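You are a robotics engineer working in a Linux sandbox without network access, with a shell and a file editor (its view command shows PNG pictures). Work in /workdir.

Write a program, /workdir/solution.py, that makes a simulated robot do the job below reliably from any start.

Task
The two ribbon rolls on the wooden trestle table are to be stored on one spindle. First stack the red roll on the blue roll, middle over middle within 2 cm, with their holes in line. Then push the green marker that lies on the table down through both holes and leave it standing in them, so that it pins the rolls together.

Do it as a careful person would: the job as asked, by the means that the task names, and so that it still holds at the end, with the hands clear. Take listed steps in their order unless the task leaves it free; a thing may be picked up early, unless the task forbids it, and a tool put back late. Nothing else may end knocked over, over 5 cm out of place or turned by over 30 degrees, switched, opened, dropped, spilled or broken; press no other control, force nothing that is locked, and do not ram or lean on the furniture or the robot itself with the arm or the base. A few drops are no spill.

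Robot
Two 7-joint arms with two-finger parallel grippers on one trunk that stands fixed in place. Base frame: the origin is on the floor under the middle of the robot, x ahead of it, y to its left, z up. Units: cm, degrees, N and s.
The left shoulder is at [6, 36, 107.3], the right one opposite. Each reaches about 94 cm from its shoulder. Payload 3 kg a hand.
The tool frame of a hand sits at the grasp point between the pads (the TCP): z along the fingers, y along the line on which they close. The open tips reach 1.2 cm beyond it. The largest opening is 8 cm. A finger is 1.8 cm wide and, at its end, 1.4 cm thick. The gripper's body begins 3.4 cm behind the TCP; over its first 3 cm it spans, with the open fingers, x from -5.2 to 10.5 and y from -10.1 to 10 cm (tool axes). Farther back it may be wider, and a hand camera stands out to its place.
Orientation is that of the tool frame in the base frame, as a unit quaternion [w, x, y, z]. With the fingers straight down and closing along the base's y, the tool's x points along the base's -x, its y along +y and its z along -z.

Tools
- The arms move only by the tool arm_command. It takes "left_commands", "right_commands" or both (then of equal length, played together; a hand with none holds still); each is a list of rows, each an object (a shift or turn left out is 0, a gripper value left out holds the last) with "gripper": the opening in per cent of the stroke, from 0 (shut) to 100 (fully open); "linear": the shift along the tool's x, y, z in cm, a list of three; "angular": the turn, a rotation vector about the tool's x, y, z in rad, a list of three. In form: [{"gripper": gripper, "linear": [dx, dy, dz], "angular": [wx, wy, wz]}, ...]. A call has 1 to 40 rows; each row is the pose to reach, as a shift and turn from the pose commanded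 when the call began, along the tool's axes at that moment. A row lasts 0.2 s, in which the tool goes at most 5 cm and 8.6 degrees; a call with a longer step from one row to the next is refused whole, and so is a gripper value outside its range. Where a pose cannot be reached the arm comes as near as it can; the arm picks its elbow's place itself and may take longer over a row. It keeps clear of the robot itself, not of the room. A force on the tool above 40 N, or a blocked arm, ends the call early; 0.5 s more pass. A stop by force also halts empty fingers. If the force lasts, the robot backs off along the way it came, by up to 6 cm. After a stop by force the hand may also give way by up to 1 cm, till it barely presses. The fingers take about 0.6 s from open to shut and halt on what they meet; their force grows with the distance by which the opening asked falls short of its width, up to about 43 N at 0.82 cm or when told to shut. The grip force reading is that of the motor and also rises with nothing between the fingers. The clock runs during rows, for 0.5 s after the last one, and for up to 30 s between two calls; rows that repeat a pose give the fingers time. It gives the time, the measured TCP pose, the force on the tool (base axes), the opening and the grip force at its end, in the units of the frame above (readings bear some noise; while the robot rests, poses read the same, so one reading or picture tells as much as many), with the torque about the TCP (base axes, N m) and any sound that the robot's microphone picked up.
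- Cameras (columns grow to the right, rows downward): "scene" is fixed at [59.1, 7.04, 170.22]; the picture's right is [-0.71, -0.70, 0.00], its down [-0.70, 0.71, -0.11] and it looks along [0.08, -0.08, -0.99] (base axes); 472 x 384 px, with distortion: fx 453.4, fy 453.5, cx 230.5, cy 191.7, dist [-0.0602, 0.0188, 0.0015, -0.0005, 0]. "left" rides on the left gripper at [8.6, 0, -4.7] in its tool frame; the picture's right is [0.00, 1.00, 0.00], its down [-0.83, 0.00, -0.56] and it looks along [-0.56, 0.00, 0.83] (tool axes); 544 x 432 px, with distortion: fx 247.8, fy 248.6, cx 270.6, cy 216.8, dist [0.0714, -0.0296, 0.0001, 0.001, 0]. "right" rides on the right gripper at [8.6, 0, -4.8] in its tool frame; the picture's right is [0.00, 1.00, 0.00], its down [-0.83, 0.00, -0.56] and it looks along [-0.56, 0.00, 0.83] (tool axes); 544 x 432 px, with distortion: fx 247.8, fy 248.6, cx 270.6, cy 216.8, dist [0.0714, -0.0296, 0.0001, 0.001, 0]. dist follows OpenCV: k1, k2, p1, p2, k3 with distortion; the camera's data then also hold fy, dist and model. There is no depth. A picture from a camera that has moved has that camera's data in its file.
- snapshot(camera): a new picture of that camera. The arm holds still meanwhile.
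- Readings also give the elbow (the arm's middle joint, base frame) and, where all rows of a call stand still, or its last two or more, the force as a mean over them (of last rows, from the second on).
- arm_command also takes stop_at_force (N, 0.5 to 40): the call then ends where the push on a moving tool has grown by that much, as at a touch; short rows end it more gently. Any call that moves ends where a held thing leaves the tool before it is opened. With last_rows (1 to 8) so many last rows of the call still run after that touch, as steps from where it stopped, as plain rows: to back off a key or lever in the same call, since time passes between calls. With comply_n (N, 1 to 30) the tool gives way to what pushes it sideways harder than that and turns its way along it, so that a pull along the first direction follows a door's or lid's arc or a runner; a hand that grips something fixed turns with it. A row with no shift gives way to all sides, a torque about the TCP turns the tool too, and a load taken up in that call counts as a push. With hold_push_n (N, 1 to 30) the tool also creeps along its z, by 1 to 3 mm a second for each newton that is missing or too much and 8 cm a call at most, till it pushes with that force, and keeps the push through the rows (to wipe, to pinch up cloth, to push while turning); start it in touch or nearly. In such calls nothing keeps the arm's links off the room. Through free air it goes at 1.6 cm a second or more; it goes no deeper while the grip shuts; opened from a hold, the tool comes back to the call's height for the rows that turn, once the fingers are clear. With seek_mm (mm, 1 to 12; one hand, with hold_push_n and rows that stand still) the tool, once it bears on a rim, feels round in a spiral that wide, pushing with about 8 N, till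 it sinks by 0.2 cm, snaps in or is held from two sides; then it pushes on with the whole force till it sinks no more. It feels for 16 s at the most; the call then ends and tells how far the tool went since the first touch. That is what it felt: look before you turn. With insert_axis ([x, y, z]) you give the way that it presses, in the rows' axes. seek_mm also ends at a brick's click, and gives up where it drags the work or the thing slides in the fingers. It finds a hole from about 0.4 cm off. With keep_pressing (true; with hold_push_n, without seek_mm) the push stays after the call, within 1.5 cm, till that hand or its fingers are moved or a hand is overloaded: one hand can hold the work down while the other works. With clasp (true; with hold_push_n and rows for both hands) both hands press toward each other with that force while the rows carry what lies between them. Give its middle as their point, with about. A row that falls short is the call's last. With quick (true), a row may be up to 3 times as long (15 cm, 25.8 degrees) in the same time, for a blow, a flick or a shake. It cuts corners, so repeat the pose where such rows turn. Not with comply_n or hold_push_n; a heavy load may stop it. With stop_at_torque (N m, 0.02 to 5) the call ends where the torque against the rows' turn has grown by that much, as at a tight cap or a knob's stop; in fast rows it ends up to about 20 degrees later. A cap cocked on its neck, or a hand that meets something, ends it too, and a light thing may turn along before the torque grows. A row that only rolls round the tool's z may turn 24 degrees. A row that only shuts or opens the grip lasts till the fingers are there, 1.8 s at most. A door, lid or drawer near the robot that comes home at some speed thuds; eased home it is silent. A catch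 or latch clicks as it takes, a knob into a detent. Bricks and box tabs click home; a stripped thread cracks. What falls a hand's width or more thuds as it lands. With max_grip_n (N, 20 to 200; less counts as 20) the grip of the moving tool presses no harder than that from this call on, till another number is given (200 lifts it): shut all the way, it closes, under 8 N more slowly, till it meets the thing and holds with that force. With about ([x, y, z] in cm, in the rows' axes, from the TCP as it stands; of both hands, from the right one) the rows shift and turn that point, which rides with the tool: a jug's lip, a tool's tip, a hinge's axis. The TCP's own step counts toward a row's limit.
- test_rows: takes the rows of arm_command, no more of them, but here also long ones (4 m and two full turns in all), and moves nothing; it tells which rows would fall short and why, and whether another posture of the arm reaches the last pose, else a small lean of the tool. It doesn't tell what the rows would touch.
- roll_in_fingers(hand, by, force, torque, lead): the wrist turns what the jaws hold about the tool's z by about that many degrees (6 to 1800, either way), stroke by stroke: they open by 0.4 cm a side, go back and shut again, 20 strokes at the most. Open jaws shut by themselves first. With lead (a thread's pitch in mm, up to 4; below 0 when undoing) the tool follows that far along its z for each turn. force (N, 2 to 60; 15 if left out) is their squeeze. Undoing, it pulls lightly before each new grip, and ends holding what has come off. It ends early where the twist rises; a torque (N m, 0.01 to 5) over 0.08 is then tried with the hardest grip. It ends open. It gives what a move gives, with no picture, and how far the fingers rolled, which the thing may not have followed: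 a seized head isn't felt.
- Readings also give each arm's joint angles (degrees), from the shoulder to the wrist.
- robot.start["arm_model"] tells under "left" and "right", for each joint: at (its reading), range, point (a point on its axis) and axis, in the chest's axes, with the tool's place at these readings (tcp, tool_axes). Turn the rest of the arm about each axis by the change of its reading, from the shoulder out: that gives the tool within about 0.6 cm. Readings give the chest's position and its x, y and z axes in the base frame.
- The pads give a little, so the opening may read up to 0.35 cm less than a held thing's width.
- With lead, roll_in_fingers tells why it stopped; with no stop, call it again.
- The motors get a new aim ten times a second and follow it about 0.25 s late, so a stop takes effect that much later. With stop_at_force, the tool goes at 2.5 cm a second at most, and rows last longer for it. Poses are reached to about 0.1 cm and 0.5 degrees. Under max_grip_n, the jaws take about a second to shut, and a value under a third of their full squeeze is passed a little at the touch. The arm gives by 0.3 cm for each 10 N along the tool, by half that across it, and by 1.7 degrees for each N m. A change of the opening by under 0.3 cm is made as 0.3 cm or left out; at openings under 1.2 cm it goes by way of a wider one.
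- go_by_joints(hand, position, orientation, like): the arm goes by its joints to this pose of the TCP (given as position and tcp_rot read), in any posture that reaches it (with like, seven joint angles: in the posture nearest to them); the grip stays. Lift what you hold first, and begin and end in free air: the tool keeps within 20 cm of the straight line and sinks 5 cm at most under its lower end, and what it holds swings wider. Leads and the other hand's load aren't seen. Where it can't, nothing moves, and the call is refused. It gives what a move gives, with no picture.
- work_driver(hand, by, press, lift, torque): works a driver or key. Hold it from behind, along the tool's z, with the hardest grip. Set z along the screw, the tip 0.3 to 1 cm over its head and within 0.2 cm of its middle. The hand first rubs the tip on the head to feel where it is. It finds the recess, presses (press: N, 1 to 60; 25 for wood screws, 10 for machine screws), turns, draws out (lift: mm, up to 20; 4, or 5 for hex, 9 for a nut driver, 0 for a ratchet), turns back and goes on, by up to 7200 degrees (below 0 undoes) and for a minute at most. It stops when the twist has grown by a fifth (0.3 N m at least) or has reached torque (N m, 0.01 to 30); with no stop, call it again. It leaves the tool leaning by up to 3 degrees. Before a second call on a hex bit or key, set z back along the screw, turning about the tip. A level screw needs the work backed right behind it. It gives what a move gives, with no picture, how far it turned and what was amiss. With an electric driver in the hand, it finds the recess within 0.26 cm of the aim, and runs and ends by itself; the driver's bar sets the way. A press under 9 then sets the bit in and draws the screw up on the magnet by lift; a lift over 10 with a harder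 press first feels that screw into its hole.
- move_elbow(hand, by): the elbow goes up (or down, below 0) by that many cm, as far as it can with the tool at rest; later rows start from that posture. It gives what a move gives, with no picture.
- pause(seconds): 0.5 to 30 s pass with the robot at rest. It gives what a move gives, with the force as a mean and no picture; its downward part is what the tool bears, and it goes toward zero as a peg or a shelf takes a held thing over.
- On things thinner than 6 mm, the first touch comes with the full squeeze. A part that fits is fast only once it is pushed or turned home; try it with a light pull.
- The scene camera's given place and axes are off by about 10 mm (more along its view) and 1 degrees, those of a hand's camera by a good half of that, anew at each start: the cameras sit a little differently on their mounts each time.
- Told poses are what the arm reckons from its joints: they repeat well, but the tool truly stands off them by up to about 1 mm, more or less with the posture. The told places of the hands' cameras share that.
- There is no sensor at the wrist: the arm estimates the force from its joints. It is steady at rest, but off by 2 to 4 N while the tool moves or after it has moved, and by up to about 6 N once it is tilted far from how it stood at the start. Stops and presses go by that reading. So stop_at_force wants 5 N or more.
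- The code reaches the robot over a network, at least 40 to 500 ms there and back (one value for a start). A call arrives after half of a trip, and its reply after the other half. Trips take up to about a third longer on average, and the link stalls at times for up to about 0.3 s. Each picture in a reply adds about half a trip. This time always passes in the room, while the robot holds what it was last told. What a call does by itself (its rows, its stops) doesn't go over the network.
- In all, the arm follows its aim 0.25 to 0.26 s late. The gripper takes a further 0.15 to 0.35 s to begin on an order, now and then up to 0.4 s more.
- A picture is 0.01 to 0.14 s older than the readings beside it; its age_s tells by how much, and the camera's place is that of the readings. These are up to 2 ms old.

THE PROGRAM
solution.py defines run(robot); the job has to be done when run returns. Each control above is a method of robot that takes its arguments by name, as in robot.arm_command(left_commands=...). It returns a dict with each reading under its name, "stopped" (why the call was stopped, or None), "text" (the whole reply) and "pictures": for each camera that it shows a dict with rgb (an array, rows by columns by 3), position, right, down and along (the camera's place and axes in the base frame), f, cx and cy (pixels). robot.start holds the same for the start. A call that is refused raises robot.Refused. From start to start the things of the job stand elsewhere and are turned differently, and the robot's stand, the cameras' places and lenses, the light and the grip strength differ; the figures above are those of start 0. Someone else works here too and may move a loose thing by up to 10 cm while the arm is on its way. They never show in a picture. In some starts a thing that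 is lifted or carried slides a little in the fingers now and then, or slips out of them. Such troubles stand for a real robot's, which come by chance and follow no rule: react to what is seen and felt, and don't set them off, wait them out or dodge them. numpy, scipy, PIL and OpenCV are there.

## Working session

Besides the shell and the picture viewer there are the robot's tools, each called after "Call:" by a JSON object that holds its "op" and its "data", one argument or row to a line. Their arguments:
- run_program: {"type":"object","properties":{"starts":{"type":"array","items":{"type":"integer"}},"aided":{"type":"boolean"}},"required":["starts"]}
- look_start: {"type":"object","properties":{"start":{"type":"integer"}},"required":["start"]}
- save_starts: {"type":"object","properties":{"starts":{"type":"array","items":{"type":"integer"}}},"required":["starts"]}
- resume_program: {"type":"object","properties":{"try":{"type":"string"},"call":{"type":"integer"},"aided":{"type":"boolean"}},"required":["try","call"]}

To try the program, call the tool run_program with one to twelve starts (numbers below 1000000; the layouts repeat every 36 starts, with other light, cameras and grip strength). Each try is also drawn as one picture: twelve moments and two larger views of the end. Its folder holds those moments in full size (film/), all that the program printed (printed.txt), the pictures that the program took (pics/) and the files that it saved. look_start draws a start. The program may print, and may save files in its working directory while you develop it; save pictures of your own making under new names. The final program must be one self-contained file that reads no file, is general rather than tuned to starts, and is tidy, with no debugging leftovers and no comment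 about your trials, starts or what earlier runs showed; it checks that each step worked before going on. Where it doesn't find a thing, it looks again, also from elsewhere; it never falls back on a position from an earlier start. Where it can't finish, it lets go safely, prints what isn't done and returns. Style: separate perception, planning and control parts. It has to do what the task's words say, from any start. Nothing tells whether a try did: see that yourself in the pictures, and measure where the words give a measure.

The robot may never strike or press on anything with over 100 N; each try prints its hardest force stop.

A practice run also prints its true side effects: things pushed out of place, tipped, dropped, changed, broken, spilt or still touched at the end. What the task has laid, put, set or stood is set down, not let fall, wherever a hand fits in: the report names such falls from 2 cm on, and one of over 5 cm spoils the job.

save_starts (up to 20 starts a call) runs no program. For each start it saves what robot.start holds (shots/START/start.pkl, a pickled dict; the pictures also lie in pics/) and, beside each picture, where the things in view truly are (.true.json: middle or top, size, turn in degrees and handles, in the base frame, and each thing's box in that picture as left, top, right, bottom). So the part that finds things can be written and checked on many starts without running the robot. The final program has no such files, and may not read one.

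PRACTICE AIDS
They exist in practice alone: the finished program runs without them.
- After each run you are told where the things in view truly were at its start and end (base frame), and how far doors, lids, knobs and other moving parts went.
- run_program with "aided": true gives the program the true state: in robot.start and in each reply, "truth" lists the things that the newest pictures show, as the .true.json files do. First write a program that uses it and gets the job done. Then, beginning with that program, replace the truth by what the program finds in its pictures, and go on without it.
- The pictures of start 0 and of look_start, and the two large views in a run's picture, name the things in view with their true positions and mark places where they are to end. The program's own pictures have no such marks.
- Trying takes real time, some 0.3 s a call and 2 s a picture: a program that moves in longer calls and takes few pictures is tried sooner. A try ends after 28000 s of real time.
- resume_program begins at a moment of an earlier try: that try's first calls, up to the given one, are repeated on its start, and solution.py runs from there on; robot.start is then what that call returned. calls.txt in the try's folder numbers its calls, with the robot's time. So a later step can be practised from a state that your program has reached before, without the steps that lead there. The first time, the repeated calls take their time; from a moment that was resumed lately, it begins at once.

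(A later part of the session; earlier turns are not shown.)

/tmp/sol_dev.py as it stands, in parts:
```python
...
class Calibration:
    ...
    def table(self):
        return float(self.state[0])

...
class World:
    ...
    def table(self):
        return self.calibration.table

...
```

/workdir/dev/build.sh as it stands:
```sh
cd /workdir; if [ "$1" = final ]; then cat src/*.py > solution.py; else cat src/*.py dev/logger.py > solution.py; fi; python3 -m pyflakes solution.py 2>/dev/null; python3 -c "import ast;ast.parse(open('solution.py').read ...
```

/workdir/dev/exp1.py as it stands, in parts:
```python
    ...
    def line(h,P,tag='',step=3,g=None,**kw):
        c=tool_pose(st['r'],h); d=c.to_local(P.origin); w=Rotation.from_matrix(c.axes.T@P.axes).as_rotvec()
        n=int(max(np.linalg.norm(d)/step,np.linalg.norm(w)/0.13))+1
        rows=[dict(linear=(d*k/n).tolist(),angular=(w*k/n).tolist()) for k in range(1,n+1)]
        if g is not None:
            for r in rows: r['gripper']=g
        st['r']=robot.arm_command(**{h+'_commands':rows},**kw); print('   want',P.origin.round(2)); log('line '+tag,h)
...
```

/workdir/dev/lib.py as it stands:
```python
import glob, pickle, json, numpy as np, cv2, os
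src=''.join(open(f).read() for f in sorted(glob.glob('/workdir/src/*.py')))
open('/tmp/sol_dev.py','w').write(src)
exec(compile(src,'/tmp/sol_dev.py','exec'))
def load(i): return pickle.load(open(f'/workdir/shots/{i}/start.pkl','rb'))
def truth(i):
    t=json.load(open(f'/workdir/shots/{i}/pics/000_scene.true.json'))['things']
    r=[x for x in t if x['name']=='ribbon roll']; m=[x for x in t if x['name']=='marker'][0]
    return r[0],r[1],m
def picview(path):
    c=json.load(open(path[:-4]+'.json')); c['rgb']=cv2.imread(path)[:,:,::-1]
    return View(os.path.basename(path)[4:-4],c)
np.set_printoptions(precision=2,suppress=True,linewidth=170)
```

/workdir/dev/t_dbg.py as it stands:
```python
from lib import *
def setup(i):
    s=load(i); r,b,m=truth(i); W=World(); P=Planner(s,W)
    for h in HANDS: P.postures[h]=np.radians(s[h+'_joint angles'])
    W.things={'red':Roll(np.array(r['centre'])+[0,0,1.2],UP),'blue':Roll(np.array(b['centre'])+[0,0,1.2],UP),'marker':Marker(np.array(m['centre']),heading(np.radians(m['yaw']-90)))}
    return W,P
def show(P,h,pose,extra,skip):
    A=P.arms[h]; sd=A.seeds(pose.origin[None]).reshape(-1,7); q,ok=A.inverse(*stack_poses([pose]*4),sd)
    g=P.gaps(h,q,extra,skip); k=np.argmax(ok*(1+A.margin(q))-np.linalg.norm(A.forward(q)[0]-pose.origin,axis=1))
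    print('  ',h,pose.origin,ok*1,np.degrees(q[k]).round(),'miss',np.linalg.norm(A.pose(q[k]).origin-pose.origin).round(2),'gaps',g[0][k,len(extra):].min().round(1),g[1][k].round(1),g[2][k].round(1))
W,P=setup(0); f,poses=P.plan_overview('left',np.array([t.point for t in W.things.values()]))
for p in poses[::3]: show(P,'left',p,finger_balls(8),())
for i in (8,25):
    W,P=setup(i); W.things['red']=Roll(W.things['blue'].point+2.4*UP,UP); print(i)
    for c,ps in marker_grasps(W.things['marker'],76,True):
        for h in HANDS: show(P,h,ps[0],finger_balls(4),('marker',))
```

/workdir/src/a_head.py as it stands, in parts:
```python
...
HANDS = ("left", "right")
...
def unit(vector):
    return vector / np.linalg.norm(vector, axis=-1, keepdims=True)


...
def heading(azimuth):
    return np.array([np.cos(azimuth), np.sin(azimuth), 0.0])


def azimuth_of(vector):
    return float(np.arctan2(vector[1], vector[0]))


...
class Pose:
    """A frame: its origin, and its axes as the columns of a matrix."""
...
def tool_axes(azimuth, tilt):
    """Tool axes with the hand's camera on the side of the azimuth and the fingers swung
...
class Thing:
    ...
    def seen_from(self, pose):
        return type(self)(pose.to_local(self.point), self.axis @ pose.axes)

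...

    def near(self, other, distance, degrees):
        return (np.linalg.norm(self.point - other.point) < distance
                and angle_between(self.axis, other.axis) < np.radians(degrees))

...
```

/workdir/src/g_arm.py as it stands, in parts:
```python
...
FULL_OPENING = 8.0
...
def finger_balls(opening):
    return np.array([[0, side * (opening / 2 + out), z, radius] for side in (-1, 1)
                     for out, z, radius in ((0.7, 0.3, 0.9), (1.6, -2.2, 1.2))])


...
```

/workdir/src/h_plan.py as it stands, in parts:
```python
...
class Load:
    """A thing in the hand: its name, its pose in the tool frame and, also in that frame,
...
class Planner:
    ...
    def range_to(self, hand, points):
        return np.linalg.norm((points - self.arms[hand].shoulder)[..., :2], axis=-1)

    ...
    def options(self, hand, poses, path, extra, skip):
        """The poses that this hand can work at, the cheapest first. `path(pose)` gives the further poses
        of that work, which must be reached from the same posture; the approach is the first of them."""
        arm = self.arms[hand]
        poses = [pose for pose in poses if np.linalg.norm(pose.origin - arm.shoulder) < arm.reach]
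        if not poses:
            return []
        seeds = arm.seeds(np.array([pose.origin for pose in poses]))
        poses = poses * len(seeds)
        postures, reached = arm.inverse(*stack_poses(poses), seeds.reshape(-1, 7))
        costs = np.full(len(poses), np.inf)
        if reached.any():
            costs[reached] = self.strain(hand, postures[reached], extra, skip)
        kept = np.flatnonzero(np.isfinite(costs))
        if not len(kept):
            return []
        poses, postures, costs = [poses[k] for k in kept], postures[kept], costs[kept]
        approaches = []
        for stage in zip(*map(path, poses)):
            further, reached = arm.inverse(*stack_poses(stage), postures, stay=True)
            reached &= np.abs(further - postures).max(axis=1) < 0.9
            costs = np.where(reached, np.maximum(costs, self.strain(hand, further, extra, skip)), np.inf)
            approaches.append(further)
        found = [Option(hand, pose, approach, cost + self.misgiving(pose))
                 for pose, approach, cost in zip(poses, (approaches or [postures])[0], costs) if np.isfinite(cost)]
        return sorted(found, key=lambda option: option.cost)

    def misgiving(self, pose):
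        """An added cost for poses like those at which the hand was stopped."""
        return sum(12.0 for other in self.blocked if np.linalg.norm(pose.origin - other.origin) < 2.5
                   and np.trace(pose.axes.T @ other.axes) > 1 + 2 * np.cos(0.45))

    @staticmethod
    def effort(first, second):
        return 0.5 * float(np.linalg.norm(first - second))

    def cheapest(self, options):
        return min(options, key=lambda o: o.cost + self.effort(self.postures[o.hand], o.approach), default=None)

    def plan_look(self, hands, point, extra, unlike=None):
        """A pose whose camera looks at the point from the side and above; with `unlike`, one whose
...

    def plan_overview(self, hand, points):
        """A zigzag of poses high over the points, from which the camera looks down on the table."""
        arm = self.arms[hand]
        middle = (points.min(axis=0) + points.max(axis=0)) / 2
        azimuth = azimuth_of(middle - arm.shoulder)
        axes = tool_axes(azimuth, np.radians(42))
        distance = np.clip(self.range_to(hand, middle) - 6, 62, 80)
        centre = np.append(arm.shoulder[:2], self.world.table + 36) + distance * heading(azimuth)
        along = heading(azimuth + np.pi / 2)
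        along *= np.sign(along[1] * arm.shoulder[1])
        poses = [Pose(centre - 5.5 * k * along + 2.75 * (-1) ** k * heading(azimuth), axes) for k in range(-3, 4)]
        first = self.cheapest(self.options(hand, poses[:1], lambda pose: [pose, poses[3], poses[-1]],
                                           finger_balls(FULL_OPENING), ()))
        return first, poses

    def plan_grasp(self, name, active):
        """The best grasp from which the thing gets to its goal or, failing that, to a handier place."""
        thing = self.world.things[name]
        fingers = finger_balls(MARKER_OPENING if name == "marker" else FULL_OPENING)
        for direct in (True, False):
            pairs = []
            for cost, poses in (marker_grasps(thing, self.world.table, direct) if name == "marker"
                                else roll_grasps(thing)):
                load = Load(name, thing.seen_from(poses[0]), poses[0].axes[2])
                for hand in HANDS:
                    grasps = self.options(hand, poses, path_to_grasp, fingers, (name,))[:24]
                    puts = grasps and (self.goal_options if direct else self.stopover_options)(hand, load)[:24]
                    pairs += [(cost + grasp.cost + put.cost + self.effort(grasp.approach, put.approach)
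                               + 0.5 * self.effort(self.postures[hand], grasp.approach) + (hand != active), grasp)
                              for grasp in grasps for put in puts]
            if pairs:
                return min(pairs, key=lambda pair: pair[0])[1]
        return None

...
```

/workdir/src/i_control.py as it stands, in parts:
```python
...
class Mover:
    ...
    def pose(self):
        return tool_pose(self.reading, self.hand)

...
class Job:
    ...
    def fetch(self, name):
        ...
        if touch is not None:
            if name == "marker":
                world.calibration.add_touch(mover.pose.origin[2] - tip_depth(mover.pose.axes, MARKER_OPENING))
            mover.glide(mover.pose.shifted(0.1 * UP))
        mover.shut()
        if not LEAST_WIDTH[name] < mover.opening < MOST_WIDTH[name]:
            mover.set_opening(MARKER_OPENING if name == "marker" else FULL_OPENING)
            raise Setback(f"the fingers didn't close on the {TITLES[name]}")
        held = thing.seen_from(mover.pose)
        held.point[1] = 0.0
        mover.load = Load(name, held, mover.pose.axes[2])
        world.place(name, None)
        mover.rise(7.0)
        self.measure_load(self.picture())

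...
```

View /workdir/start0/pics/000_scene.png

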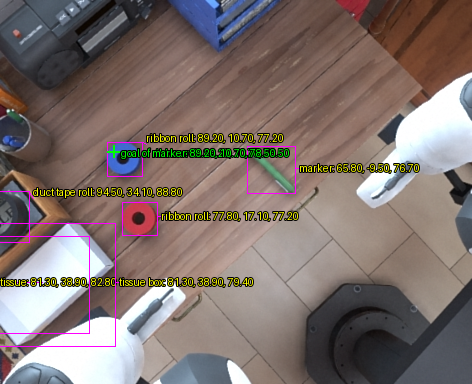

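```bash
cd /workdir/dev && python3 t_dbg.py; python3 - <<'E'
from lib import *
s=load(0)
for h in HANDS:
    print(h, s['arm_model'][h]['range'], s['arm_model'][h]['at'])
    print(np.array(s['arm_model'][h]['point'])); print(np.array(s['arm_model'][h]['axis'])); print(s['arm_model'][h]['tcp'])
for i in range(36):
    r,b,m=truth(i); print(i, r['centre'][:2], b['centre'][:2], m['centre'][:2], m['yaw'])
E
```

```text
   left [ 76.3   22.44 112.  ] [1 1 0 0] [ -38.   20.   52.  111.  -11.   16. -189.] miss 0.0 gaps 35.5 32.5 44.6
   left [ 74.54   5.13 112.  ] [1 1 1 0] [  24.   18.    0.  103.   -0.   16. -180.] miss 0.0 gaps 35.5 32.8 28.7
   left [ 62.75  -7.65 112.  ] [1 1 1 0] [  40.   13.   -3.  110.  -26.   18. -145.] miss 0.0 gaps 35.5 33.6 13.0
8
   left [ 75.61 -12.99  77.6 ] [0 0 0 0] [   5.   99.   92.   39.  -64.   74. -209.] miss 5.74 gaps 4.5 1.5 30.8
   right [ 75.61 -12.99  77.6 ] [0 0 0 0] [ 27.  84. -17.  29.   2. 100. -30.] miss 6.76 gaps -1.5 -2.2 38.5
   left [ 77.54 -10.69  77.6 ] [0 0 0 0] [   3.   99.   91.   38.  -64.   75. -209.] miss 6.02 gaps 4.1 2.5 33.1
   right [ 77.54 -10.69  77.6 ] [0 0 0 0] [ 27.  85. -14.  29.  -1.  99. -28.] miss 9.35 gaps -2.3 -1.6 37.9
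   left [ 74.14 -14.75  77.6 ] [0 0 0 0] [ 50.  89. -30.  29.  -2.  70. -82.] miss 8.9 gaps -2.0 -2.3 23.8
   right [ 74.14 -14.75  77.6 ] [1 1 1 1] [ 5. 49. 17. 99. 51.  9. 94.] miss 0.0 gaps 2.1 -0.8 41.3
   left [ 72.79 -16.36  77.6 ] [0 0 0 0] [ 51.  89. -30.  29.  -2.  71. -80.] miss 9.04 gaps -2.1 -2.3 22.7
   right [ 72.79 -16.36  77.6 ] [1 1 1 1] [ -2.  48.  22. 104.  47.   6.  94.] miss 0.0 gaps 2.1 -0.8 42.2
25
   left [83.33 -5.69 77.6 ] [0 0 0 0] [ 38.  87. -24.  29.  -0.  85. -49.] miss 16.82 gaps -2.9 -2.3 31.1
   right [83.33 -5.69 77.6 ] [0 0 0 0] [ 9. 87. 22. 29. 12. 67. 87.] miss 4.74 gaps -0.9 4.1 45.5
   left [83.79 -8.65 77.6 ] [0 0 0 0] [ 39.  87. -24.  29.  -0.  84. -48.] miss 18.34 gaps -2.9 -1.9 30.0
   right [83.79 -8.65 77.6 ] [0 0 0 0] [ 7. 87. 22. 29. 12. 68. 85.] miss 4.36 gaps -0.7 6.5 47.4
   left [82.97 -3.42 77.6 ] [0 0 0 0] [   1.   99.   86.   35.  -67.   55. -209.] miss 3.67 gaps 5.8 2.2 38.4
   right [82.97 -3.42 77.6 ] [0 0 0 0] [ 36.  88. -29.  29.  -2.  79. -68.] miss 10.39 gaps -2.3 1.2 35.3
   left [82.64 -1.34 77.6 ] [0 0 0 0] [ 18.  86.  13.  29.  21.  53. 105.] miss 1.89 gaps 0.7 -1.2 39.1
   right [82.64 -1.34 77.6 ] [0 0 0 0] [ 37.  88. -29.  29.  -1.  80. -67.] miss 11.08 gaps -2.4 0.1 34.2
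left [[-164.0, 164.0], [-99.0, 99.0], [-164.0, 164.0], [6.0, 174.0], [-164.0, 164.0], [-33.0, 179.0], [-209.0, 119.0]] [8.17, 1.26, 2.38, 113.64, -0.06, 65.12, 10.58]
[[ 6.   36.    0.  ]
 [ 6.   36.    0.  ]
 [ 6.69 35.9  31.59]
 [14.79 34.39 31.41]
 [52.45 27.37 22.73]
 [52.45 27.37 22.73]
 [61.1  25.76 12.03]]
[[ 0.    0.   -1.  ]
 [ 0.14  0.99  0.  ]
 [-0.02  0.   -1.  ]
 [ 0.18  0.98 -0.  ]
 [-0.89  0.17  0.42]
 [ 0.18  0.98  0.  ]
 [ 0.    0.    1.  ]]
[61.1, 25.76, 2.03]
right [[-164.0, 164.0], [-99.0, 99.0], [-164.0, 164.0], [6.0, 174.0], [-164.0, 164.0], [-33.0, 179.0], [-209.0, 119.0]] [13.78, -8.85, 5.15, 137.06, 1.0, 51.77, 18.25]
[[  6.   -36.     0.  ]
 [  6.   -36.     0.  ]
 [  1.28 -37.16  31.22]
 [  8.99 -34.51  32.49]
 [ 42.43 -23.33  15.2 ]
 [ 42.43 -23.33  15.2 ]
 [ 50.79 -20.58   4.49]]
[[ 0.    0.    1.  ]
 [-0.24  0.97  0.  ]
 [-0.15 -0.04  0.99]
 [-0.32  0.95 -0.01]
 [ 0.75  0.25 -0.62]
 [-0.31  0.95 -0.  ]
 [-0.   -0.   -1.  ]]
[50.79, -20.58, -5.51]
0 [77.8, 17.1] [89.2, 10.7] [65.8, -9.5] 90.0
1 [68.1, 8.7] [81.4, 5.6] [73.5, -12.6] -2.0
2 [82.2, 13.7] [71.0, -2.3] [61.2, -12.7] 123.0
3 [87.0, 20.1] [89.0, -15.2] [65.3, -1.2] -165.0
4 [64.0, 22.7] [60.8, 6.7] [77.1, 0.8] 172.0
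5 [88.4, 14.3] [87.8, -3.1] [61.1, -18.6] -124.0
6 [87.9, 0.7] [78.3, -19.0] [65.2, -14.8] 23.0
7 [91.2, 8.9] [69.0, -10.3] [80.1, -11.7] -3.0
8 [66.2, 14.5] [64.2, -10.9] [75.1, -13.6] -40.0
9 [85.8, 13.8] [61.8, -18.5] [76.0, -17.3] -122.0
10 [63.5, 23.8] [90.7, 16.4] [64.1, -4.6] -37.0
11 [62.2, 23.4] [70.0, 4.4] [85.7, -0.3] 41.0
12 [72.6, 29.1] [85.7, -7.7] [63.4, -2.2] 47.0
13 [69.1, 20.5] [73.5, -13.1] [63.1, -5.8] 149.0
14 [59.6, 13.1] [80.6, 10.1] [77.9, -10.8] 61.0
15 [59.2, 25.1] [72.3, 13.5] [60.2, -3.0] 13.0
16 [81.8, 16.3] [62.5, 5.4] [82.0, 5.0] 39.0
17 [84.9, 9.0] [79.5, -8.3] [72.1, -18.9] 110.0
18 [86.6, 32.4] [65.8, 10.3] [71.9, -5.3] -113.0
19 [90.5, 8.4] [66.3, -1.4] [82.3, -10.4] 156.0
20 [59.2, 28.7] [64.2, 18.5] [59.9, -3.5] 60.0
21 [61.2, 15.7] [59.2, -9.1] [82.6, -7.1] -18.0
22 [58.7, 3.6] [76.2, -29.0] [64.9, -15.1] -94.0
23 [66.5, 26.4] [87.7, -0.8] [62.7, -0.9] -81.0
24 [78.4, 19.5] [77.3, 5.4] [75.0, -7.4] 90.0
25 [83.8, 19.5] [74.1, 5.1] [83.2, -4.9] -171.0
26 [72.1, -33.2] [72.2, -48.8] [55.5, -36.3] 148.0
27 [63.2, 8.0] [82.3, -9.8] [70.8, -10.8] 146.0
28 [77.4, 33.0] [68.5, -0.4] [85.1, -0.6] 128.0
29 [66.0, 20.2] [89.1, -0.5] [70.8, -3.4] 67.0
30 [60.6, 14.3] [59.2, -0.5] [75.4, -13.6] 111.0
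31 [66.6, 10.1] [59.3, -2.2] [76.0, -19.5] 62.0
32 [71.3, -42.6] [43.0, -52.7] [65.4, -62.6] 154.0
33 [80.2, 25.6] [75.0, 8.6] [80.9, -5.3] -164.0
34 [85.9, 12.5] [77.7, -14.6] [68.5, 1.2] -164.0
35 [63.0, 17.1] [89.2, 9.2] [76.3, -16.0] 89.0
```

```bash
cd /workdir && python3 - <<'E'
import re
def sub(path, old, new):
    s=open(path).read(); assert s.count(old)==1,(path,old,s.count(old)); open(path,'w').write(s.replace(old,new))
open('dev/ed.py','w').write('''def sub(path, old, new):
    path='/workdir/src/'+path
    s=open(path).read(); assert s.count(old)==1,(path,old,s.count(old)); open(path,'w').write(s.replace(old,new))
def between(path, first, last, new):
    path='/workdir/src/'+path
    s=open(path).read(); assert s.count(first)==1,(path,first,s.count(first)); a=s.index(first); b=s.index(last,a+1) if last else len(s)
    open(path,'w').write(s[:a]+new+s[b:])
''')
import sys; sys.path.insert(0,'dev')
from ed import *
between('h_plan.py','    def plan_overview','    def plan_grasp','''    def plan_overview(self, hand, points):
        """A zigzag of poses high over the points, from which the camera looks down on the table."""
        arm = self.arms[hand]
        middle = (points.min(axis=0) + points.max(axis=0)) / 2
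        distance = np.clip(self.range_to(hand, middle) - 6, 62, 80)
        pivot = np.append(arm.shoulder[:2], self.world.table + 36)
        poses = []
        for k in range(-3, 4):
            azimuth = azimuth_of(middle - pivot) - np.sign(pivot[1]) * 5.5 * k / distance
            poses.append(Pose(pivot + (distance + 2.75 * (-1) ** k) * heading(azimuth),
                              tool_axes(azimuth, np.radians(42))))
        options = self.options(hand, poses[3:4], lambda pose: [poses[0], poses[-1]], finger_balls(FULL_OPENING), ())
        return self.cheapest(options), poses

''')
sub('a_head.py','''    def near(self''','''    def gripped_by(self, tool):
        """This thing in the tool frame, once the jaws have drawn it to their middle and into line."""
        local = self.seen_from(tool)
        along = local.point @ local.axis
        axis = unit(local.axis * [1, 0, 1])
        return type(self)((local.point - along * local.axis) * [1, 0, 1] + along * axis, axis)

    def near(self''')
sub('h_plan.py','load = Load(name, thing.seen_from(poses[0]), poses[0].axes[2])','load = Load(name, thing.gripped_by(poses[0]), poses[0].axes[2])')
sub('i_control.py','''        held = thing.seen_from(mover.pose)
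        held.point[1] = 0.0
        mover.load = Load(name, held, mover.pose.axes[2])
''','''        mover.load = Load(name, thing.gripped_by(mover.pose), mover.pose.axes[2])
''')
E
cd dev && python3 t_plan.py; sh build.sh
```

```text
 0 ov 0.0 l t30 s1 c0.0 [ 2 104 -4 8 -177] c0.0 [ -1 86 -2 13 -176] | l t33 s1 c0.3 [ -15 97 -35 21 -107] c0.6 [ 19 75 63 34 -104] 1.4s
 1 ov 0.0 l t30 s1 c0.0 [ 4 72 19 80 41] c0.0 [ -6 102 -6 5 -164] | l t33 s1 c0.2 [-1 59 40 51 96] c0.4 [ 13 66 53 63 -111] 2.3s
 2 ov 0.0 l t30 s1 c0.1 [ 8 62 27 58 86] c0.0 [ -1 117 0 -2 -179] | l t33 s1 c0.2 [ -9 84 -34 51 -76] c0.4 [ 11 78 54 68 -119] 1.9s
 3 ov 0.0 RELAY | r t33 s1 c0.2 [10 98 38 47 71] c0.6 [ 18 77 64 37 -107] 1.2s
 4 ov 0.0 l t30 s1 c0.0 [ 3 95 16 75 30] c0.0 [ 2 52 9 94 21] | r t33 s1 c0.2 [ 6 74 36 42 95] c0.2 [ 9 64 43 90 -125] 2.7s
 5 ov 0.0 l t42 s1 c0.0 [ 2 78 -4 4 -177] c2.5 [ 8 81 -6 0 -183] | r t33 s1 c0.1 [ 4 99 21 73 34] c0.7 [ 20 75 64 28 -102] 1.2s
 6 ov 0.0 r t42 s1 c1.6 [ -5 57 -12 16 -158] c0.2 [ 7 55 34 78 61] | r t33 s1 c0.2 [ -8 106 -37 52 -59] c0.4 [ 11 78 53 70 -120] 1.2s
 7 ov 0.0 l t42 s1 c0.5 [ -1 59 -4 13 -173] c0.2 [ 8 50 35 74 68] | r t33 s-1 c0.2 [ 9 75 33 52 82] c0.2 [ 8 69 44 92 -126] 0.9s
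 8 ov 0.0 l t30 s1 c0.0 [ 4 84 18 77 36] c0.0 [ 9 118 -8 -3 -183] | RELAY  2.7s
 9 ov 0.0 l t30 s1 c0.2 [-5 55 39 55 96] c0.0 [ 1 111 1 1 -182] | l t33 s-1 c0.2 [ -2 64 -5 22 -170] c0.3 [ 11 67 51 71 -114] 1.2s
10 ov 0.0 l t30 s1 c0.0 [ -4 99 -19 72 -33] c0.0 [ 2 86 1 13 -183] | l t33 s1 c0.1 [ 8 81 31 63 64] c0.5 [ 17 72 60 39 -104] 1.5s
11 ov 0.0 l t30 s1 c0.0 [ 3 100 17 73 29] c0.0 [ 5 125 -3 -7 -183] | l t33 s1 c1.9 [ 55 67 -53 34 -189] c0.3 [ 9 62 45 90 -121] 2.1s
12 ov 0.0 RELAY | r t33 s1 c0.2 [-10 104 -40 45 -70] c0.4 [ 15 71 58 49 -107] 1.4s
13 ov 0.0 l t30 s1 c0.0 [ 3 125 -10 -2 -173] c0.0 [ -4 96 -6 8 -166] | l t33 s1 c0.1 [ -7 77 -29 68 -61] c0.4 [ 13 55 50 68 -105] 2.3s
14 ov 0.0 l t30 s1 c0.0 [ 3 97 15 75 26] c0.0 [ -4 108 -4 2 -171] | l t33 s1 c0.0 [ -1 71 -4 19 -172] c0.4 [ 12 71 54 65 -114] 2.2s
15 ov 0.0 l t30 s1 c0.0 [ 3 108 17 70 27] c0.0 [ -6 128 0 -8 -174] | r t33 s1 c0.1 [ -6 94 -28 67 -49] c0.3 [ 13 59 52 65 -108] 2.8s
16 ov 0.0 l t30 s1 c0.1 [ 8 66 28 58 84] c0.0 [ 3 54 14 90 32] | l t33 s1 c1.8 [ 59 76 -59 33 -189] c0.2 [ 7 69 40 96 -132] 1.5s
17 ov 0.0 l t30 s1 c0.0 [ -1 76 -3 21 -173] c0.0 [ -1 90 -1 11 -178] | r t33 s1 c0.1 [ 9 120 -7 -4 -182] c0.4 [ 12 74 55 63 -115] 1.1s
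18 ov 0.0 l t30 s1 c0.1 [ 7 56 27 60 88] c0.0 [ -3 59 -17 85 -37] | l t33 s-1 c0.0 [ -7 99 -10 6 -160] c0.2 [ 7 80 45 87 -130] 1.6s
19 ov 0.0 l t40 s1 c0.7 [ -1 58 -4 16 -173] c0.1 [ 6 52 29 84 54] | r t33 s1 c0.2 [-5 76 47 40 97] c0.3 [ 9 75 47 82 -125] 1.0s
20 ov 0.0 l t30 s1 c0.0 [ 3 108 15 71 24] c0.0 [ 0 49 1 98 1] | l t33 s1 c0.2 [ -10 124 -2 -6 -169] c0.1 [ 6 65 34 104 -138] 2.7s
21 ov 0.0 l t30 s1 c0.0 [ 4 99 19 71 34] c0.0 [ 7 129 -5 -8 -183] | r t33 s-1 c0.2 [-2 71 42 44 96] c0.1 [ 6 63 32 108 -140] 2.4s
22 ov 0.0 r t30 s1 c0.0 [ -3 71 -14 85 -29] c0.0 [ -9 127 -1 -7 -170] | r t33 s1 c0.0 [ 2 73 9 90 18] c0.3 [ 9 80 50 77 -124] 2.0s
23 ov 0.0 r t40 s1 c0.1 [ -8 66 -19 16 -144] c0.0 [ -10 84 -11 2 -156] | r t33 s1 c0.0 [ 2 50 9 100 19] c0.7 [ 20 73 63 26 -100] 1.8s
24 ov 0.0 l t30 s1 c0.1 [ 7 70 27 66 69] c0.0 [ -9 111 -7 1 -162] | l t33 s1 c0.1 [ -11 80 -27 25 -121] c0.3 [ 11 57 48 79 -114] 1.6s
25 ov 0.0 l t30 s1 c0.1 [ 7 57 27 63 83] c0.0 [ 8 118 -7 -3 -183] | RELAY  1.4s
26 ov 0.0 r t30 s1 c0.0 [ -4 73 -15 84 -33] c0.0 [ -7 133 2 -11 -175] | r t33 s1 c0.7 [ 4 142 68 31 57] c0.2 [ 8 66 42 93 -128] 1.7s
27 ov 0.0 r t30 s1 c0.1 [ 7 75 26 67 63] c0.0 [ -4 104 -4 4 -171] | r t33 s1 c0.4 [ 11 110 51 17 96] c0.3 [ 12 64 52 67 -111] 1.8s
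28 ov 0.0 l t30 s1 c0.1 [ 6 74 25 70 59] c0.0 [ 0 123 0 -6 -180] | r t33 s1 c0.4 [ 30 64 -29 26 -185] c0.3 [ 9 66 46 85 -122] 1.5s
29 ov 0.0 r t42 s1 c0.0 [ 4 88 -8 -1 -177] c1.2 [ -11 82 -10 0 -156] | r t33 s1 c0.3 [-13 99 -41 29 -91] c0.9 [-23 83 -7 -13 29] 1.4s
30 ov 0.0 l t30 s1 c0.0 [ 4 100 20 70 35] c0.0 [ -3 48 -13 93 -30] | r t33 s1 c0.0 [ 5 110 -3 0 -182] c0.2 [ 7 78 42 90 -132] 2.6s
31 ov 0.0 l t30 s1 c0.0 [ 3 71 14 85 30] c0.0 [ 3 55 17 88 37] | r t33 s1 c0.3 [-16 104 -40 21 -99] c0.2 [ 7 79 42 91 -133] 2.5s
32 ov 0.0 r t30 s1 c0.0 [ -4 79 -18 79 -38] c0.0 [ 0 118 2 67 3] | r t33 s1 c0.2 [ 8 100 35 55 61] c0.0 [ 0 97 3 107 -177] 1.7s
33 ov 0.0 l t30 s1 c0.1 [ 8 75 29 58 76] c0.0 [ -9 119 -4 -3 -166] | l t33 s-1 c0.8 [-21 57 58 50 102] c0.3 [ 10 69 49 78 -119] 1.2s
34 ov 0.0 l t30 s1 c0.0 [ -5 75 -12 24 -152] c0.1 [ -3 83 -4 14 -169] | r t33 s1 c0.2 [ 9 87 35 51 75] c0.3 [ 10 56 46 85 -117] 1.3s
35 ov 0.0 l t30 s1 c0.0 [ -3 93 -16 76 -29] c0.0 [ -2 85 -3 13 -174] | l t33 s1 c0.1 [ -9 65 -25 34 -120] c0.6 [ 18 75 62 34 -101] 1.3s
```

```bash
cd /workdir && python3 - <<'E'
import sys; sys.path.insert(0,'dev')
from ed import *
sub('h_plan.py','cost + self.misgiving(pose))','cost + self.misgiving(hand, pose))')
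between('h_plan.py','    def misgiving','    @staticmethod','''    def misgiving(self, hand, pose):
        """An added cost for reaching over a thing from behind, and for poses like those at which
        the hand was stopped."""
        inward = -pose.axes[:, 2] @ heading(azimuth_of(pose.origin - self.arms[hand].shoulder))
        alike = [other for other in self.blocked if np.linalg.norm(pose.origin - other.origin) < 2.5
                 and np.trace(pose.axes.T @ other.axes) > 1 + 2 * np.cos(0.45)]
        return 2.0 * max(inward, 0) + 12.0 * len(alike)

''')
E
sh dev/build.sh
```

```text
(no output)
```

Call:
{"op": "run_program", "data": {
  "starts": [1],
  "aided": true
}}

```text
start 1: the program ran to its end; ended at 282 s after 213 calls; force stops 0; side effects: none; picture: runs/005_start1/film.png
truly, at the start (base frame, cm): ribbon roll middle [68.1, 8.7, 77.2], turned -41.0 degrees; ribbon roll middle [81.4, 5.6, 77.2], turned -159.0 degrees; marker middle [73.5, -12.6, 76.7], turned -2.0 degrees; tissue middle [84.8, 43.9, 82.8], its own corners [[79.5, 51.6, 82.8], [80.2, 35.7, 82.8], [90.2, 36.1, 82.8], [89.5, 52.1, 82.8]], 100% lying open; tissue box middle [84.8, 43.9, 79.4], turned -92.0 degrees; duct tape roll middle [98.2, 39.5, 88.8], turned -2.0 degrees
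truly, at the end (base frame, cm): ribbon roll middle [81.4, 5.6, 79.6], turned -11.0 degrees; ribbon roll middle [81.4, 5.6, 77.2], turned -159.0 degrees; marker middle [73.0, -3.3, 76.7], turned 120.0 degrees
truly, parts that move: trestle table drawer slides from 0 (shut) to 336 (open) mm: 0 at the start, 0 to 0 on the way, 0 at the end; cassette radio tuning dial turns from 0 (shut) to 270 (open) degrees: 40 at the start, 40 to 40 on the way, 40 at the end; cassette radio cassette door turns from 0 (shut) to 48 (open) degrees: 0 at the start, 0 to 0 on the way, 0 at the end; cassette radio volume dial turns from 0 (shut) to 240 (open) degrees: 0 at the start, 0 to 0 on the way, 0 at the end; cassette radio play key slides from 0 (shut) to 4 (open) mm: -0 at the start, -0 to -0 on the way, -0 at the end; cassette radio forward key slides from 0 (shut) to 4 (open) mm: -0 at the start, -0 to -0 on the way, -0 at the end; cassette radio rewind key slides from 0 (shut) to 4 (open) mm: -0 at the start, -0 to -0 on the way, -0 at the end; cassette radio stop key slides from 0 (shut) to 4 (open) mm: -0 at the start, -0 to -0 on the way, -0 at the end
Setback: the marker is not where it was.
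Setback: the marker is not where it was.
Setback: the marker has shifted in the fingers.
Setback: the marker didn't go down through both holes.
Setback: the marker didn't go down through both holes.
Setback: the marker has shifted in the fingers.
Setback: the marker has shifted in the fingers.
Setback: the marker has shifted in the fingers.
Setback: the marker didn't go down through both holes.
Setback: the marker didn't go down through both holes.
Setback: the marker has shifted in the fingers.
Setback: the marker didn't go down through both holes.
Not done: the rolls are stacked, but the marker doesn't stand in them.
```

```bash
cd /workdir/runs/005_start1 && ls . pics | head -30; head -150 log.txt | cut -c1-210
```

```text
.:
calls.txt
film
film.png
log.txt
pics
printed.txt
snaps.pkl
solution.py

pics:
000_left.json
000_left.png
000_right.json
000_right.png
000_scene.json
000_scene.png
007_left.json
007_left.png
010_left.json
010_left.png
012_left.json
012_left.png
014_left.json
014_left.png
017_left.json
017_left.png
019_left.json
019_left.png
021_left.json
    sight scene red 50 -> Roll([68.46  7.47 78.4 ] [0. 0. 1.]) 
    sight scene blue 50 -> Roll([81.69  4.52 78.4 ] [0. 0. 1.]) 
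    sight scene marker 50 -> Marker([ 73.99 -13.57  76.68] [-0.03 -1.    0.  ]) 
    sight left red -> Roll([68.42  8.73 78.28] [0. 0. 1.]) 
    sight left blue -> Roll([81.88  5.48 78.25] [0. 0. 1.]) 
    sight left marker -> None 
    sight right red -> Roll([68.49  8.67 78.17] [0. 0. 1.]) 
    sight right blue -> Roll([81.86  5.71 78.15] [0. 0. 1.]) 
    sight right marker -> Marker([ 74.24 -12.41  76.43] [-0.02 -1.    0.  ]) 
1 go_ r 2.5 [45.0, -36.03, 112.3] [  0. -30.   0. 141.  -0.  69.   0.] F [-0.5, -0.1, 0.1] w 8.01 
2 go_ l 4.4 [63.63, 23.26, 106.51] [  7.   3.   6. 119.   0.  48. -37.] F [0.3, 0.9, -0.9] w 8.01 
3 go_ l 6.3 [66.89, 21.19, 108.23] [  6.   4.   8. 119.   0.  37. -84.] F [-0.8, -0.6, -0.6] w 8.01 
4 go_ l 8.2 [70.19, 19.08, 110.08] [  15.    6.   -0.  118.    2.   25. -133.] F [-0.8, -0.2, -1.4] w 8.01 
5 go_ l 10.1 [73.49, 16.98, 111.78] [  17.   10.   -1.  116.    0.   12. -180.] F [0.4, 0.6, -1.1] w 8.01 
6 snap left [([68.1, 8.7, 77.2], -41.0, 0), ([81.4, 5.6, 77.2], -159.0, 0), ([73.5, -12.6, 76.7], -2.0, 0)]
    sight left red -> Roll([68.08  8.73 78.1 ] [0. 0. 1.]) 
    sight left blue -> Roll([81.4   5.68 78.1 ] [0. 0. 1.]) 
    sight left marker -> Marker([ 73.47 -12.52  76.38] [-0.04 -1.   -0.  ]) 
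7 arm l 12.0 [77.04, 10.08, 111.65] [  22.   19.   -2.  102.    2.   17. -181.] F [0.0, -0.8, -2.5] w 8.01 
8 snap left [([68.1, 8.7, 77.2], -41.0, 0), ([81.4, 5.6, 77.2], -159.0, 0), ([73.5, -12.6, 76.7], -2.0, 0)]
    sight left red -> Roll([68.07  8.73 78.09] [0. 0. 1.]) 
    sight left blue -> Roll([81.4   5.67 78.09] [0. 0. 1.]) 
    sight left marker -> Marker([ 73.46 -12.48  76.37] [-0.04 -1.   -0.  ]) 
9 arm l 13.9 [69.85, 7.14, 111.86] [  24.   10.    1.  116.   -0.   12. -180.] F [1.4, -0.2, -1.5] w 8.01 
10 snap left [([68.1, 8.7, 77.2], -41.0, 0), ([81.4, 5.6, 77.2], -159.0, 0), ([73.5, -12.6, 76.7], -2.0, 0)]
    sight left red -> Roll([68.08  8.72 78.09] [0. 0. 1.]) 
    sight left blue -> Roll([81.42  5.66 78.09] [0. 0. 1.]) 
    sight left marker -> Marker([ 73.53 -12.52  76.37] [-0.04 -1.   -0.  ]) 
11 arm l 16.0 [72.32, -0.38, 111.69] [  26.   19.    3.  102.   -2.   17. -179.] F [-0.2, 0.0, -2.2] w 8.01 
12 snap left [([68.1, 8.7, 77.2], -41.0, 0), ([81.4, 5.6, 77.2], -159.0, 0), ([73.5, -12.6, 76.7], -2.0, 0)]
    sight left red -> Roll([68.08  8.72 78.08] [0. 0. 1.]) 
    sight left blue -> Roll([81.42  5.65 78.09] [0. 0. 1.]) 
    sight left marker -> Marker([ 73.52 -12.52  76.37] [-0.04 -1.   -0.  ]) 
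13 arm l 17.9 [64.81, -2.19, 111.76] [  30.   10.    3.  115.   -2.   12. -178.] F [0.6, -0.5, -1.1] w 8.01 
14 snap left [([68.1, 8.7, 77.2], -41.0, 0), ([81.4, 5.6, 77.2], -159.0, 0), ([73.5, -12.6, 76.7], -2.0, 0)]
    sight left red -> Roll([68.08  8.72 78.08] [0. 0. 1.]) 
    sight left blue -> Roll([81.43  5.65 78.08] [0. 0. 1.]) 
    sight left marker -> Marker([ 73.53 -12.51  76.36] [-0.04 -1.   -0.  ]) 
15 arm l 19.8 [66.01, -9.89, 111.72] [  32.   19.    5.  103.   -5.   16. -177.] F [-0.5, 0.2, -1.3] w 8.01 
16 snap left [([68.1, 8.7, 77.2], -41.0, 0), ([81.4, 5.6, 77.2], -159.0, 0), ([73.5, -12.6, 76.7], -2.0, 0)]
    sight left red -> Roll([68.06  8.72 78.07] [0. 0. 1.]) 
    sight left blue -> Roll([81.44  5.64 78.07] [0. 0. 1.]) 
    sight left marker -> Marker([ 73.53 -12.55  76.35] [-0.04 -1.    0.  ]) 
17 arm l 21.8 [58.38, -10.62, 111.83] [  33.   10.    9.  116.   -4.   12. -177.] F [1.2, -1.0, -2.6] w 8.01 
18 snap left [([68.1, 8.7, 77.2], -41.0, 0), ([81.4, 5.6, 77.2], -159.0, 0), ([73.5, -12.6, 76.7], -2.0, 0)]
    sight left red -> None 
    sight left blue -> Roll([81.45  5.65 78.06] [0. 0. 1.]) 
    sight left marker -> Marker([ 73.56 -12.5   76.34] [-0.04 -1.    0.  ]) 
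    survey -> None [7.4s]
    plan_grasp red left -> Option(left [67.92  8.76 77.67] z[ 0.48 -0.13 -0.87] q[  33.   31.  -10.  119.   -8.    1. -161.] c0.3) [1.1s]
19 go_ l 30.8 [59.93, -3.25, 105.15] [  31.   11.    5.  117.   -2.   25. -121.] F [0.1, -1.8, -1.8] w 8.01 
20 go_ l 32.9 [61.56, 4.1, 98.29] [ 27.  16.   3. 115.  -1.  37. -63.] F [0.9, -1.3, 0.1] w 8.01 
21 go_ l 34.9 [63.22, 11.55, 91.42] [ 25.  24.  -2. 111.   1.  46.  -8.] F [-0.2, -1.7, -0.5] w 8.01 
22 snap left [([68.1, 8.7, 77.2], -41.0, 0), ([81.4, 5.6, 77.2], -159.0, 0), ([73.5, -12.6, 76.7], -2.0, 0)]
    sight left red -> Roll([68.09  8.72 78.05] [0. 0. 1.]) 
    sight left blue -> Roll([81.47  5.65 78.05] [0. 0. 1.]) 
    sight left marker -> None 
    calibrate Option(left [67.92  8.76 77.67] z[ 0.48 -0.13 -0.87] q[  33.   31.  -10.  119.   -8.    1. -161.] c0.3) -> None 
23 go_ l 37.1 [64.8, 10.55, 90.2] [ 28.  24.  -4. 114.  -2.  32. -58.] F [-0.1, 0.0, 0.5] w 8.01 
24 go_ l 39.2 [66.35, 9.69, 88.91] [  28.   27.   -5.  117.   -8.   17. -108.] F [0.7, 0.2, -0.2] w 8.01 
25 go_ l 41.2 [67.89, 8.78, 87.7] [  32.   31.  -10.  119.   -9.    2. -161.] F [0.8, -0.9, -1.2] w 8.01 
26 snap left [([68.1, 8.7, 77.2], -41.0, 0), ([81.4, 5.6, 77.2], -159.0, 0), ([73.5, -12.6, 76.7], -2.0, 0)]
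    sight left red -> Roll([68.09  8.72 78.06] [0. 0. 1.]) 
27 arm l 42.8 [68.03, 8.68, 80.87] [  33.   41.  -11.  116.  -10.   -6. -158.] F [0.4, -0.6, -0.3] w 8.01 
28 snap left [([68.1, 8.7, 77.2], -41.0, 0), ([81.4, 5.6, 77.2], -159.0, 0), ([73.5, -12.6, 76.7], -2.0, 0)]
    sight left red -> Roll([68.08  8.72 78.08] [0. 0. 1.]) 
29 arm l 46.3 [67.89, 8.78, 77.62] [  33.   45.  -11.  114.  -10.   -8. -157.] F [0.1, -1.1, 0.0] w 8.01 
    lower -> None 
30 arm l 48.0 [67.89, 8.78, 77.64] [  33.   45.  -11.  114.  -10.   -8. -157.] F [0.0, -1.0, 0.0] w 6.36 
31 arm l 48.7 [67.89, 8.78, 77.64] [  33.   45.  -11.  114.  -10.   -8. -157.] F [0.0, -0.9, 0.0] w 6.36 
32 arm l 50.3 [67.91, 8.75, 84.67] [  33.   35.  -10.  118.   -8.   -2. -160.] F [-0.5, -1.4, -2.7] w 6.36 
33 snap left [([68.1, 8.7, 84.2], -41.0, 0), ([81.4, 5.6, 77.2], -159.0, 0), ([73.5, -12.6, 76.7], -2.0, 0)]
    find_held_roll Roll([68.11  8.7  85.11] [0. 0. 1.]) -> Roll([68.11  8.67 85.2 ] [0.01 0.   1.  ]) 
    fetch red -> None [1.5s]
34 go_ l 51.4 [67.97, 8.77, 89.65] [  32.   28.  -10.  119.  -10.    3. -160.] F [0.9, -1.2, -2.8] w 6.36 
35 go_ l 53.3 [74.5, 3.79, 88.9] [  36.   42.  -11.   93.  -31.   27. -111.] F [-0.8, -0.9, -1.0] w 6.36 
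36 go_ l 54.4 [74.52, 3.84, 83.9] [  36.   47.  -12.   91.  -32.   23. -108.] F [1.6, -0.5, -0.9] w 6.36 
37 snap left [([74.7, 3.9, 83.5], -11.0, 0), ([81.4, 5.6, 77.2], -159.0, 0), ([73.5, -12.6, 76.7], -2.0, 0)]
    sight left blue -> Roll([81.45  5.66 78.07] [0. 0. 1.]) 
    find_held_roll Roll([74.73  3.87 84.43] [-0. -0.  1.]) -> Roll([74.79  3.88 84.42] [-0. -0.  1.]) 
38 arm l 56.3 [81.12, 5.62, 81.13] [  29.   59.   -8.   74.  -29.   27. -115.] F [0.6, -0.1, -0.8] w 6.36 
39 snap left [([81.3, 5.6, 80.7], -11.0, 0), ([81.4, 5.6, 77.2], -159.0, 0), ([73.5, -12.6, 76.7], -2.0, 0)]
    find_held_roll Roll([81.39  5.66 81.65] [-0. -0.  1.]) -> Roll([81.37  5.6  81.67] [-0.01 -0.    1.  ]) 
40 arm l 59.3 [81.26, 5.59, 80.03] [  28.   61.   -8.   72.  -28.   27. -116.] F [0.2, -0.7, -0.3] w 6.36 stopped in row 11 (left hand): the force on the tool changed by as much as 
    lower -> 0.09 
41 arm l 60.8 [81.17, 5.59, 80.03] [  29.   60.   -8.   72.  -28.   27. -116.] F [1.5, -1.2, 0.1] w 7.95 
42 arm l 62.4 [81.16, 5.6, 86.94] [  28.   52.   -6.   76.  -28.   31. -118.] F [0.1, -0.8, -2.5] w 7.95 
43 go_ l 64.0 [80.63, 8.35, 90.46] [ 24.  52.  -3.  67. -13.  53. -87.] F [1.2, -1.0, -1.1] w 7.95 
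44 go_ l 65.4 [79.96, 11.04, 93.89] [ 20.  53.  -2.  56.   2.  71. -57.] F [0.8, -1.2, -0.4] w 7.95 
45 snap left [([81.3, 5.6, 79.6], -11.0, 0), ([81.4, 5.6, 77.2], -159.0, 0), ([73.5, -12.6, 76.7], -2.0, 0)]
    sight left red -> Roll([81.37  5.56 80.47] [0. 0. 1.]) 
    find_lower_roll Roll([81.37  5.56 80.47] [0. 0. 1.]) -> Roll([81.41  5.66 78.07] [0. 0. 1.]) 
    stack Option(left [81.26  5.62 79.92] z[ 0.49  0.13 -0.86] q[  38.   47.  -14.   92.  -30.   23. -109.] c0.4) -> None 
    plan_grasp marker left -> Option(left [ 73.59 -11.7   77.27] z[-0.02 -0.54 -0.84] q[31. 60. -1. 59. 39. 50. 96.] c0.2) 
46 go_ l 68.3 [77.85, 3.4, 91.72] [24. 54. -4. 58. 16. 66. -7.] F [-1.2, 0.6, -0.1] w 7.95 
47 go_ l 70.3 [75.73, -4.15, 89.5] [28. 57. -3. 59. 27. 59. 45.] F [-0.1, -0.9, -0.1] w 7.95 
48 go_ l 72.2 [73.59, -11.7, 87.25] [32. 60. -3. 59. 41. 51. 95.] F [-0.1, 0.7, -0.3] w 7.95 
49 arm l 73.8 [73.59, -11.69, 87.25] [32. 60. -3. 59. 41. 51. 95.] F [-0.1, 0.8, -0.4] w 3.96 
50 snap left [([81.3, 5.6, 79.6], -11.0, 0), ([81.4, 5.6, 77.2], -159.0, 0), ([73.5, -12.6, 76.7], -2.0, 0)]
    sight left marker -> Marker([ 73.45 -12.46  76.35] [-0.04 -1.   -0.  ]) 
51 arm l 75.5 [73.52, -11.66, 80.51] [32. 68. -2. 55. 42. 48. 93.] F [-0.9, -0.3, 0.4] w 3.96 
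52 snap left [([81.3, 5.6, 79.6], -11.0, 0), ([81.4, 5.6, 77.2], -159.0, 0), ([68.5, -17.2, 76.7], -1.0, 0)]
    sight left marker -> Marker([ 68.36 -16.34  76.35] [ 0.  1. -0.]) 
   !! fetch the marker is not where it was
53 arm l 76.9 [73.46, -11.66, 84.68] [32. 63. -2. 58. 41. 49. 95.] F [-1.0, -0.5, -0.5] w 3.96 
54 arm l 78.7 [73.47, -11.65, 84.68] [32. 63. -2. 58. 41. 49. 95.] F [-1.1, -0.5, -0.5] w 7.95 
    plan_grasp marker left -> Option(left [ 68.36 -14.84  77.27] z[-0.   -0.54 -0.84] q[37. 53. -1. 73. 43. 42. 96.] c0.2) 
55 go_ l 80.5 [68.38, -14.82, 87.31] [37. 53. -1. 73. 43. 42. 96.] F [0.0, -0.1, 0.4] w 7.95 
56 arm l 82.0 [68.36, -14.87, 87.27] [37. 53. -1. 73. 43. 42. 96.] F [0.2, -0.6, 0.2] w 3.96 
57 snap left [([81.3, 5.6, 79.6], -11.0, 0), ([81.4, 5.6, 77.2], -159.0, 0), ([68.5, -17.2, 76.7], -1.0, 0)]
    sight left marker -> Marker([ 68.45 -17.02  76.35] [-0.02 -1.    0.  ]) 
   !! fetch the marker is not where it was
58 arm l 83.9 [68.36, -14.87, 87.27] [37. 53. -1. 73. 43. 42. 96.] F [0.2, -0.6, 0.2] w 7.95 
    plan_grasp marker left -> Option(left [ 68.46 -16.22  77.27] z[-0.01 -0.54 -0.84] q[39. 55. -4. 69. 45. 44. 97.] c0.2) 
59 go_ l 85.4 [68.49, -16.21, 87.25] [37. 55. -2. 69. 42. 43. 98.] F [-0.9, 1.1, -0.3] w 7.95 
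60 arm l 87.0 [68.48, -16.22, 87.24] [37. 55. -1. 69. 42. 43. 98.] F [-1.0, 1.4, -0.1] w 3.96 
61 snap left [([81.3, 5.6, 79.6], -11.0, 0), ([81.4, 5.6, 77.2], -159.0, 0), ([68.5, -17.2, 76.7], -1.0, 0)]
    sight left marker -> Marker([ 68.45 -17.02  76.35] [-0.02 -1.    0.  ]) 
62 arm l 88.7 [68.45, -16.22, 80.49] [36. 63.  1. 65. 43. 40. 94.] F [0.0, -0.9, 0.7] w 3.96 
63 snap left [([81.3, 5.6, 79.6], -11.0, 0), ([81.4, 5.6, 77.2], -159.0, 0), ([68.5, -17.2, 76.7], -1.0, 0)]
    sight left marker -> Marker([ 68.42 -16.94  76.35] [-0.02 -1.    0.  ]) 
64 arm l 92.6 [68.46, -16.16, 77.43] [36. 67.  1. 62. 43. 39. 94.] F [-0.2, 0.5, 0.6] w 3.96 stopped in row 16 (left hand): the force on the tool changed by as much as 
    lower -> 0.16 
65 arm l 93.5 [68.45, -16.17, 77.54] [36. 66.  1. 63. 43. 39. 94.] F [-0.3, 0.1, -0.7] w 3.96 
66 arm l 94.9 [68.45, -16.17, 77.54] [36. 66.  1. 63. 43. 39. 94.] F [-0.4, 0.2, -0.9] w 1.53 
67 arm l 95.6 [68.45, -16.17, 77.54] [36. 66.  1. 63. 43. 39. 94.] F [-0.4, 0.2, -0.9] w 1.53 
68 arm l 97.2 [68.37, -16.21, 84.54] [37. 58. -0. 68. 42. 42. 97.] F [-0.4, 0.1, -2.3] w 1.53 
69 snap left [([81.3, 5.6, 79.6], -11.0, 0), ([81.4, 5.6, 77.2], -159.0, 0), ([68.4, -17.2, 83.7], -1.0, 0)]
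    find_held_marker Marker([ 68.35 -16.98  83.35] [-0.02 -1.   -0.  ]) 1 -> Marker([ 68.35 -16.98  83.4 ] [-0.02 -1.    0.07]) 
    fetch marker -> None [1.0s]
70 go_ l 98.6 [68.45, -16.23, 89.59] [40. 53. -6. 69. 45. 46. 97.] F [-0.3, -0.1, -0.1] w 1.53 
71 go_ l 100.1 [72.73, -7.47, 93.14] [ 57.  53. -33.  70.  16.  51.  94.] F [0.4, -1.3, -1.9] w 1.53 
72 go_ l 101.5 [76.97, 1.25, 96.72] [ 71.  66. -57.  72. -13.  52.  94.] F [1.4, -2.5, -2.8] w 1.53 
73 go_ l 102.4 [77.08, 1.22, 91.75] [ 69.  70. -56.  71. -13.  50.  97.] F [2.0, -1.8, -0.7] w 1.53 
74 snap left [([81.3, 5.6, 79.6], -11.0, 0), ([81.4, 5.6, 77.2], -159.0, 0), ([77.8, 1.9, 90.9], -45.0, 94)]
    sight left red -> Roll([81.33  5.65 80.67] [0. 0. 1.]) 
    find_lower_roll Roll([81.33  5.65 80.67] [0. 0. 1.]) -> None 
    find_held_marker Marker([77.92  2.05 91.06] [ 0. -0. -1.]) 1 -> Marker([77.72  1.93 90.22] [-0.09 -0.11 -0.99]) 
   !! pin the marker has shifted in the fingers
75 go_ l 103.8 [77.12, 1.25, 96.84] [ 70.  66. -57.  72. -14.  52.  94.] F [2.3, -0.7, -1.7] w 1.53 
76 go_ l 105.5 [74.97, -0.43, 92.09] [ 49.  52. -27.  70.   4.  55.  92.] F [1.5, 0.1, -1.3] w 1.53 
77 go_ l 107.1 [72.86, -2.16, 87.53] [22. 52.  5. 70. 20. 56. 90.] F [-0.6, 0.8, -1.6] w 1.53 
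78 go_ l 108.0 [72.95, -2.24, 82.57] [22. 57.  6. 69. 20. 52. 88.] F [-1.2, 0.0, 0.6] w 1.53 
79 arm l 112.9 [72.88, -2.15, 77.49] [22. 63.  6. 66. 21. 50. 86.] F [-0.9, -0.4, 1.7] w 1.53 stopped in row 22 (left hand): the force on the tool changed by as much as 
    lower -> -0.02 
80 arm l 114.5 [72.87, -2.15, 77.49] [22. 63.  6. 66. 21. 50. 86.] F [-1.0, -0.3, 1.1] w 5.04 
81 arm l 116.5 [72.9, -2.19, 87.51] [22. 52.  6. 70. 20. 56. 89.] F [-0.5, -0.4, -1.7] w 5.04 
82 snap left [([81.3, 5.6, 79.6], -11.0, 0), ([81.4, 5.6, 77.2], -159.0, 0), ([72.7, -2.9, 76.7], -15.0, 0)]
    sight left marker -> Marker([72.74 -2.67 76.55] [-0.26 -0.97 -0.  ]) 
    lay_down -> None 
```

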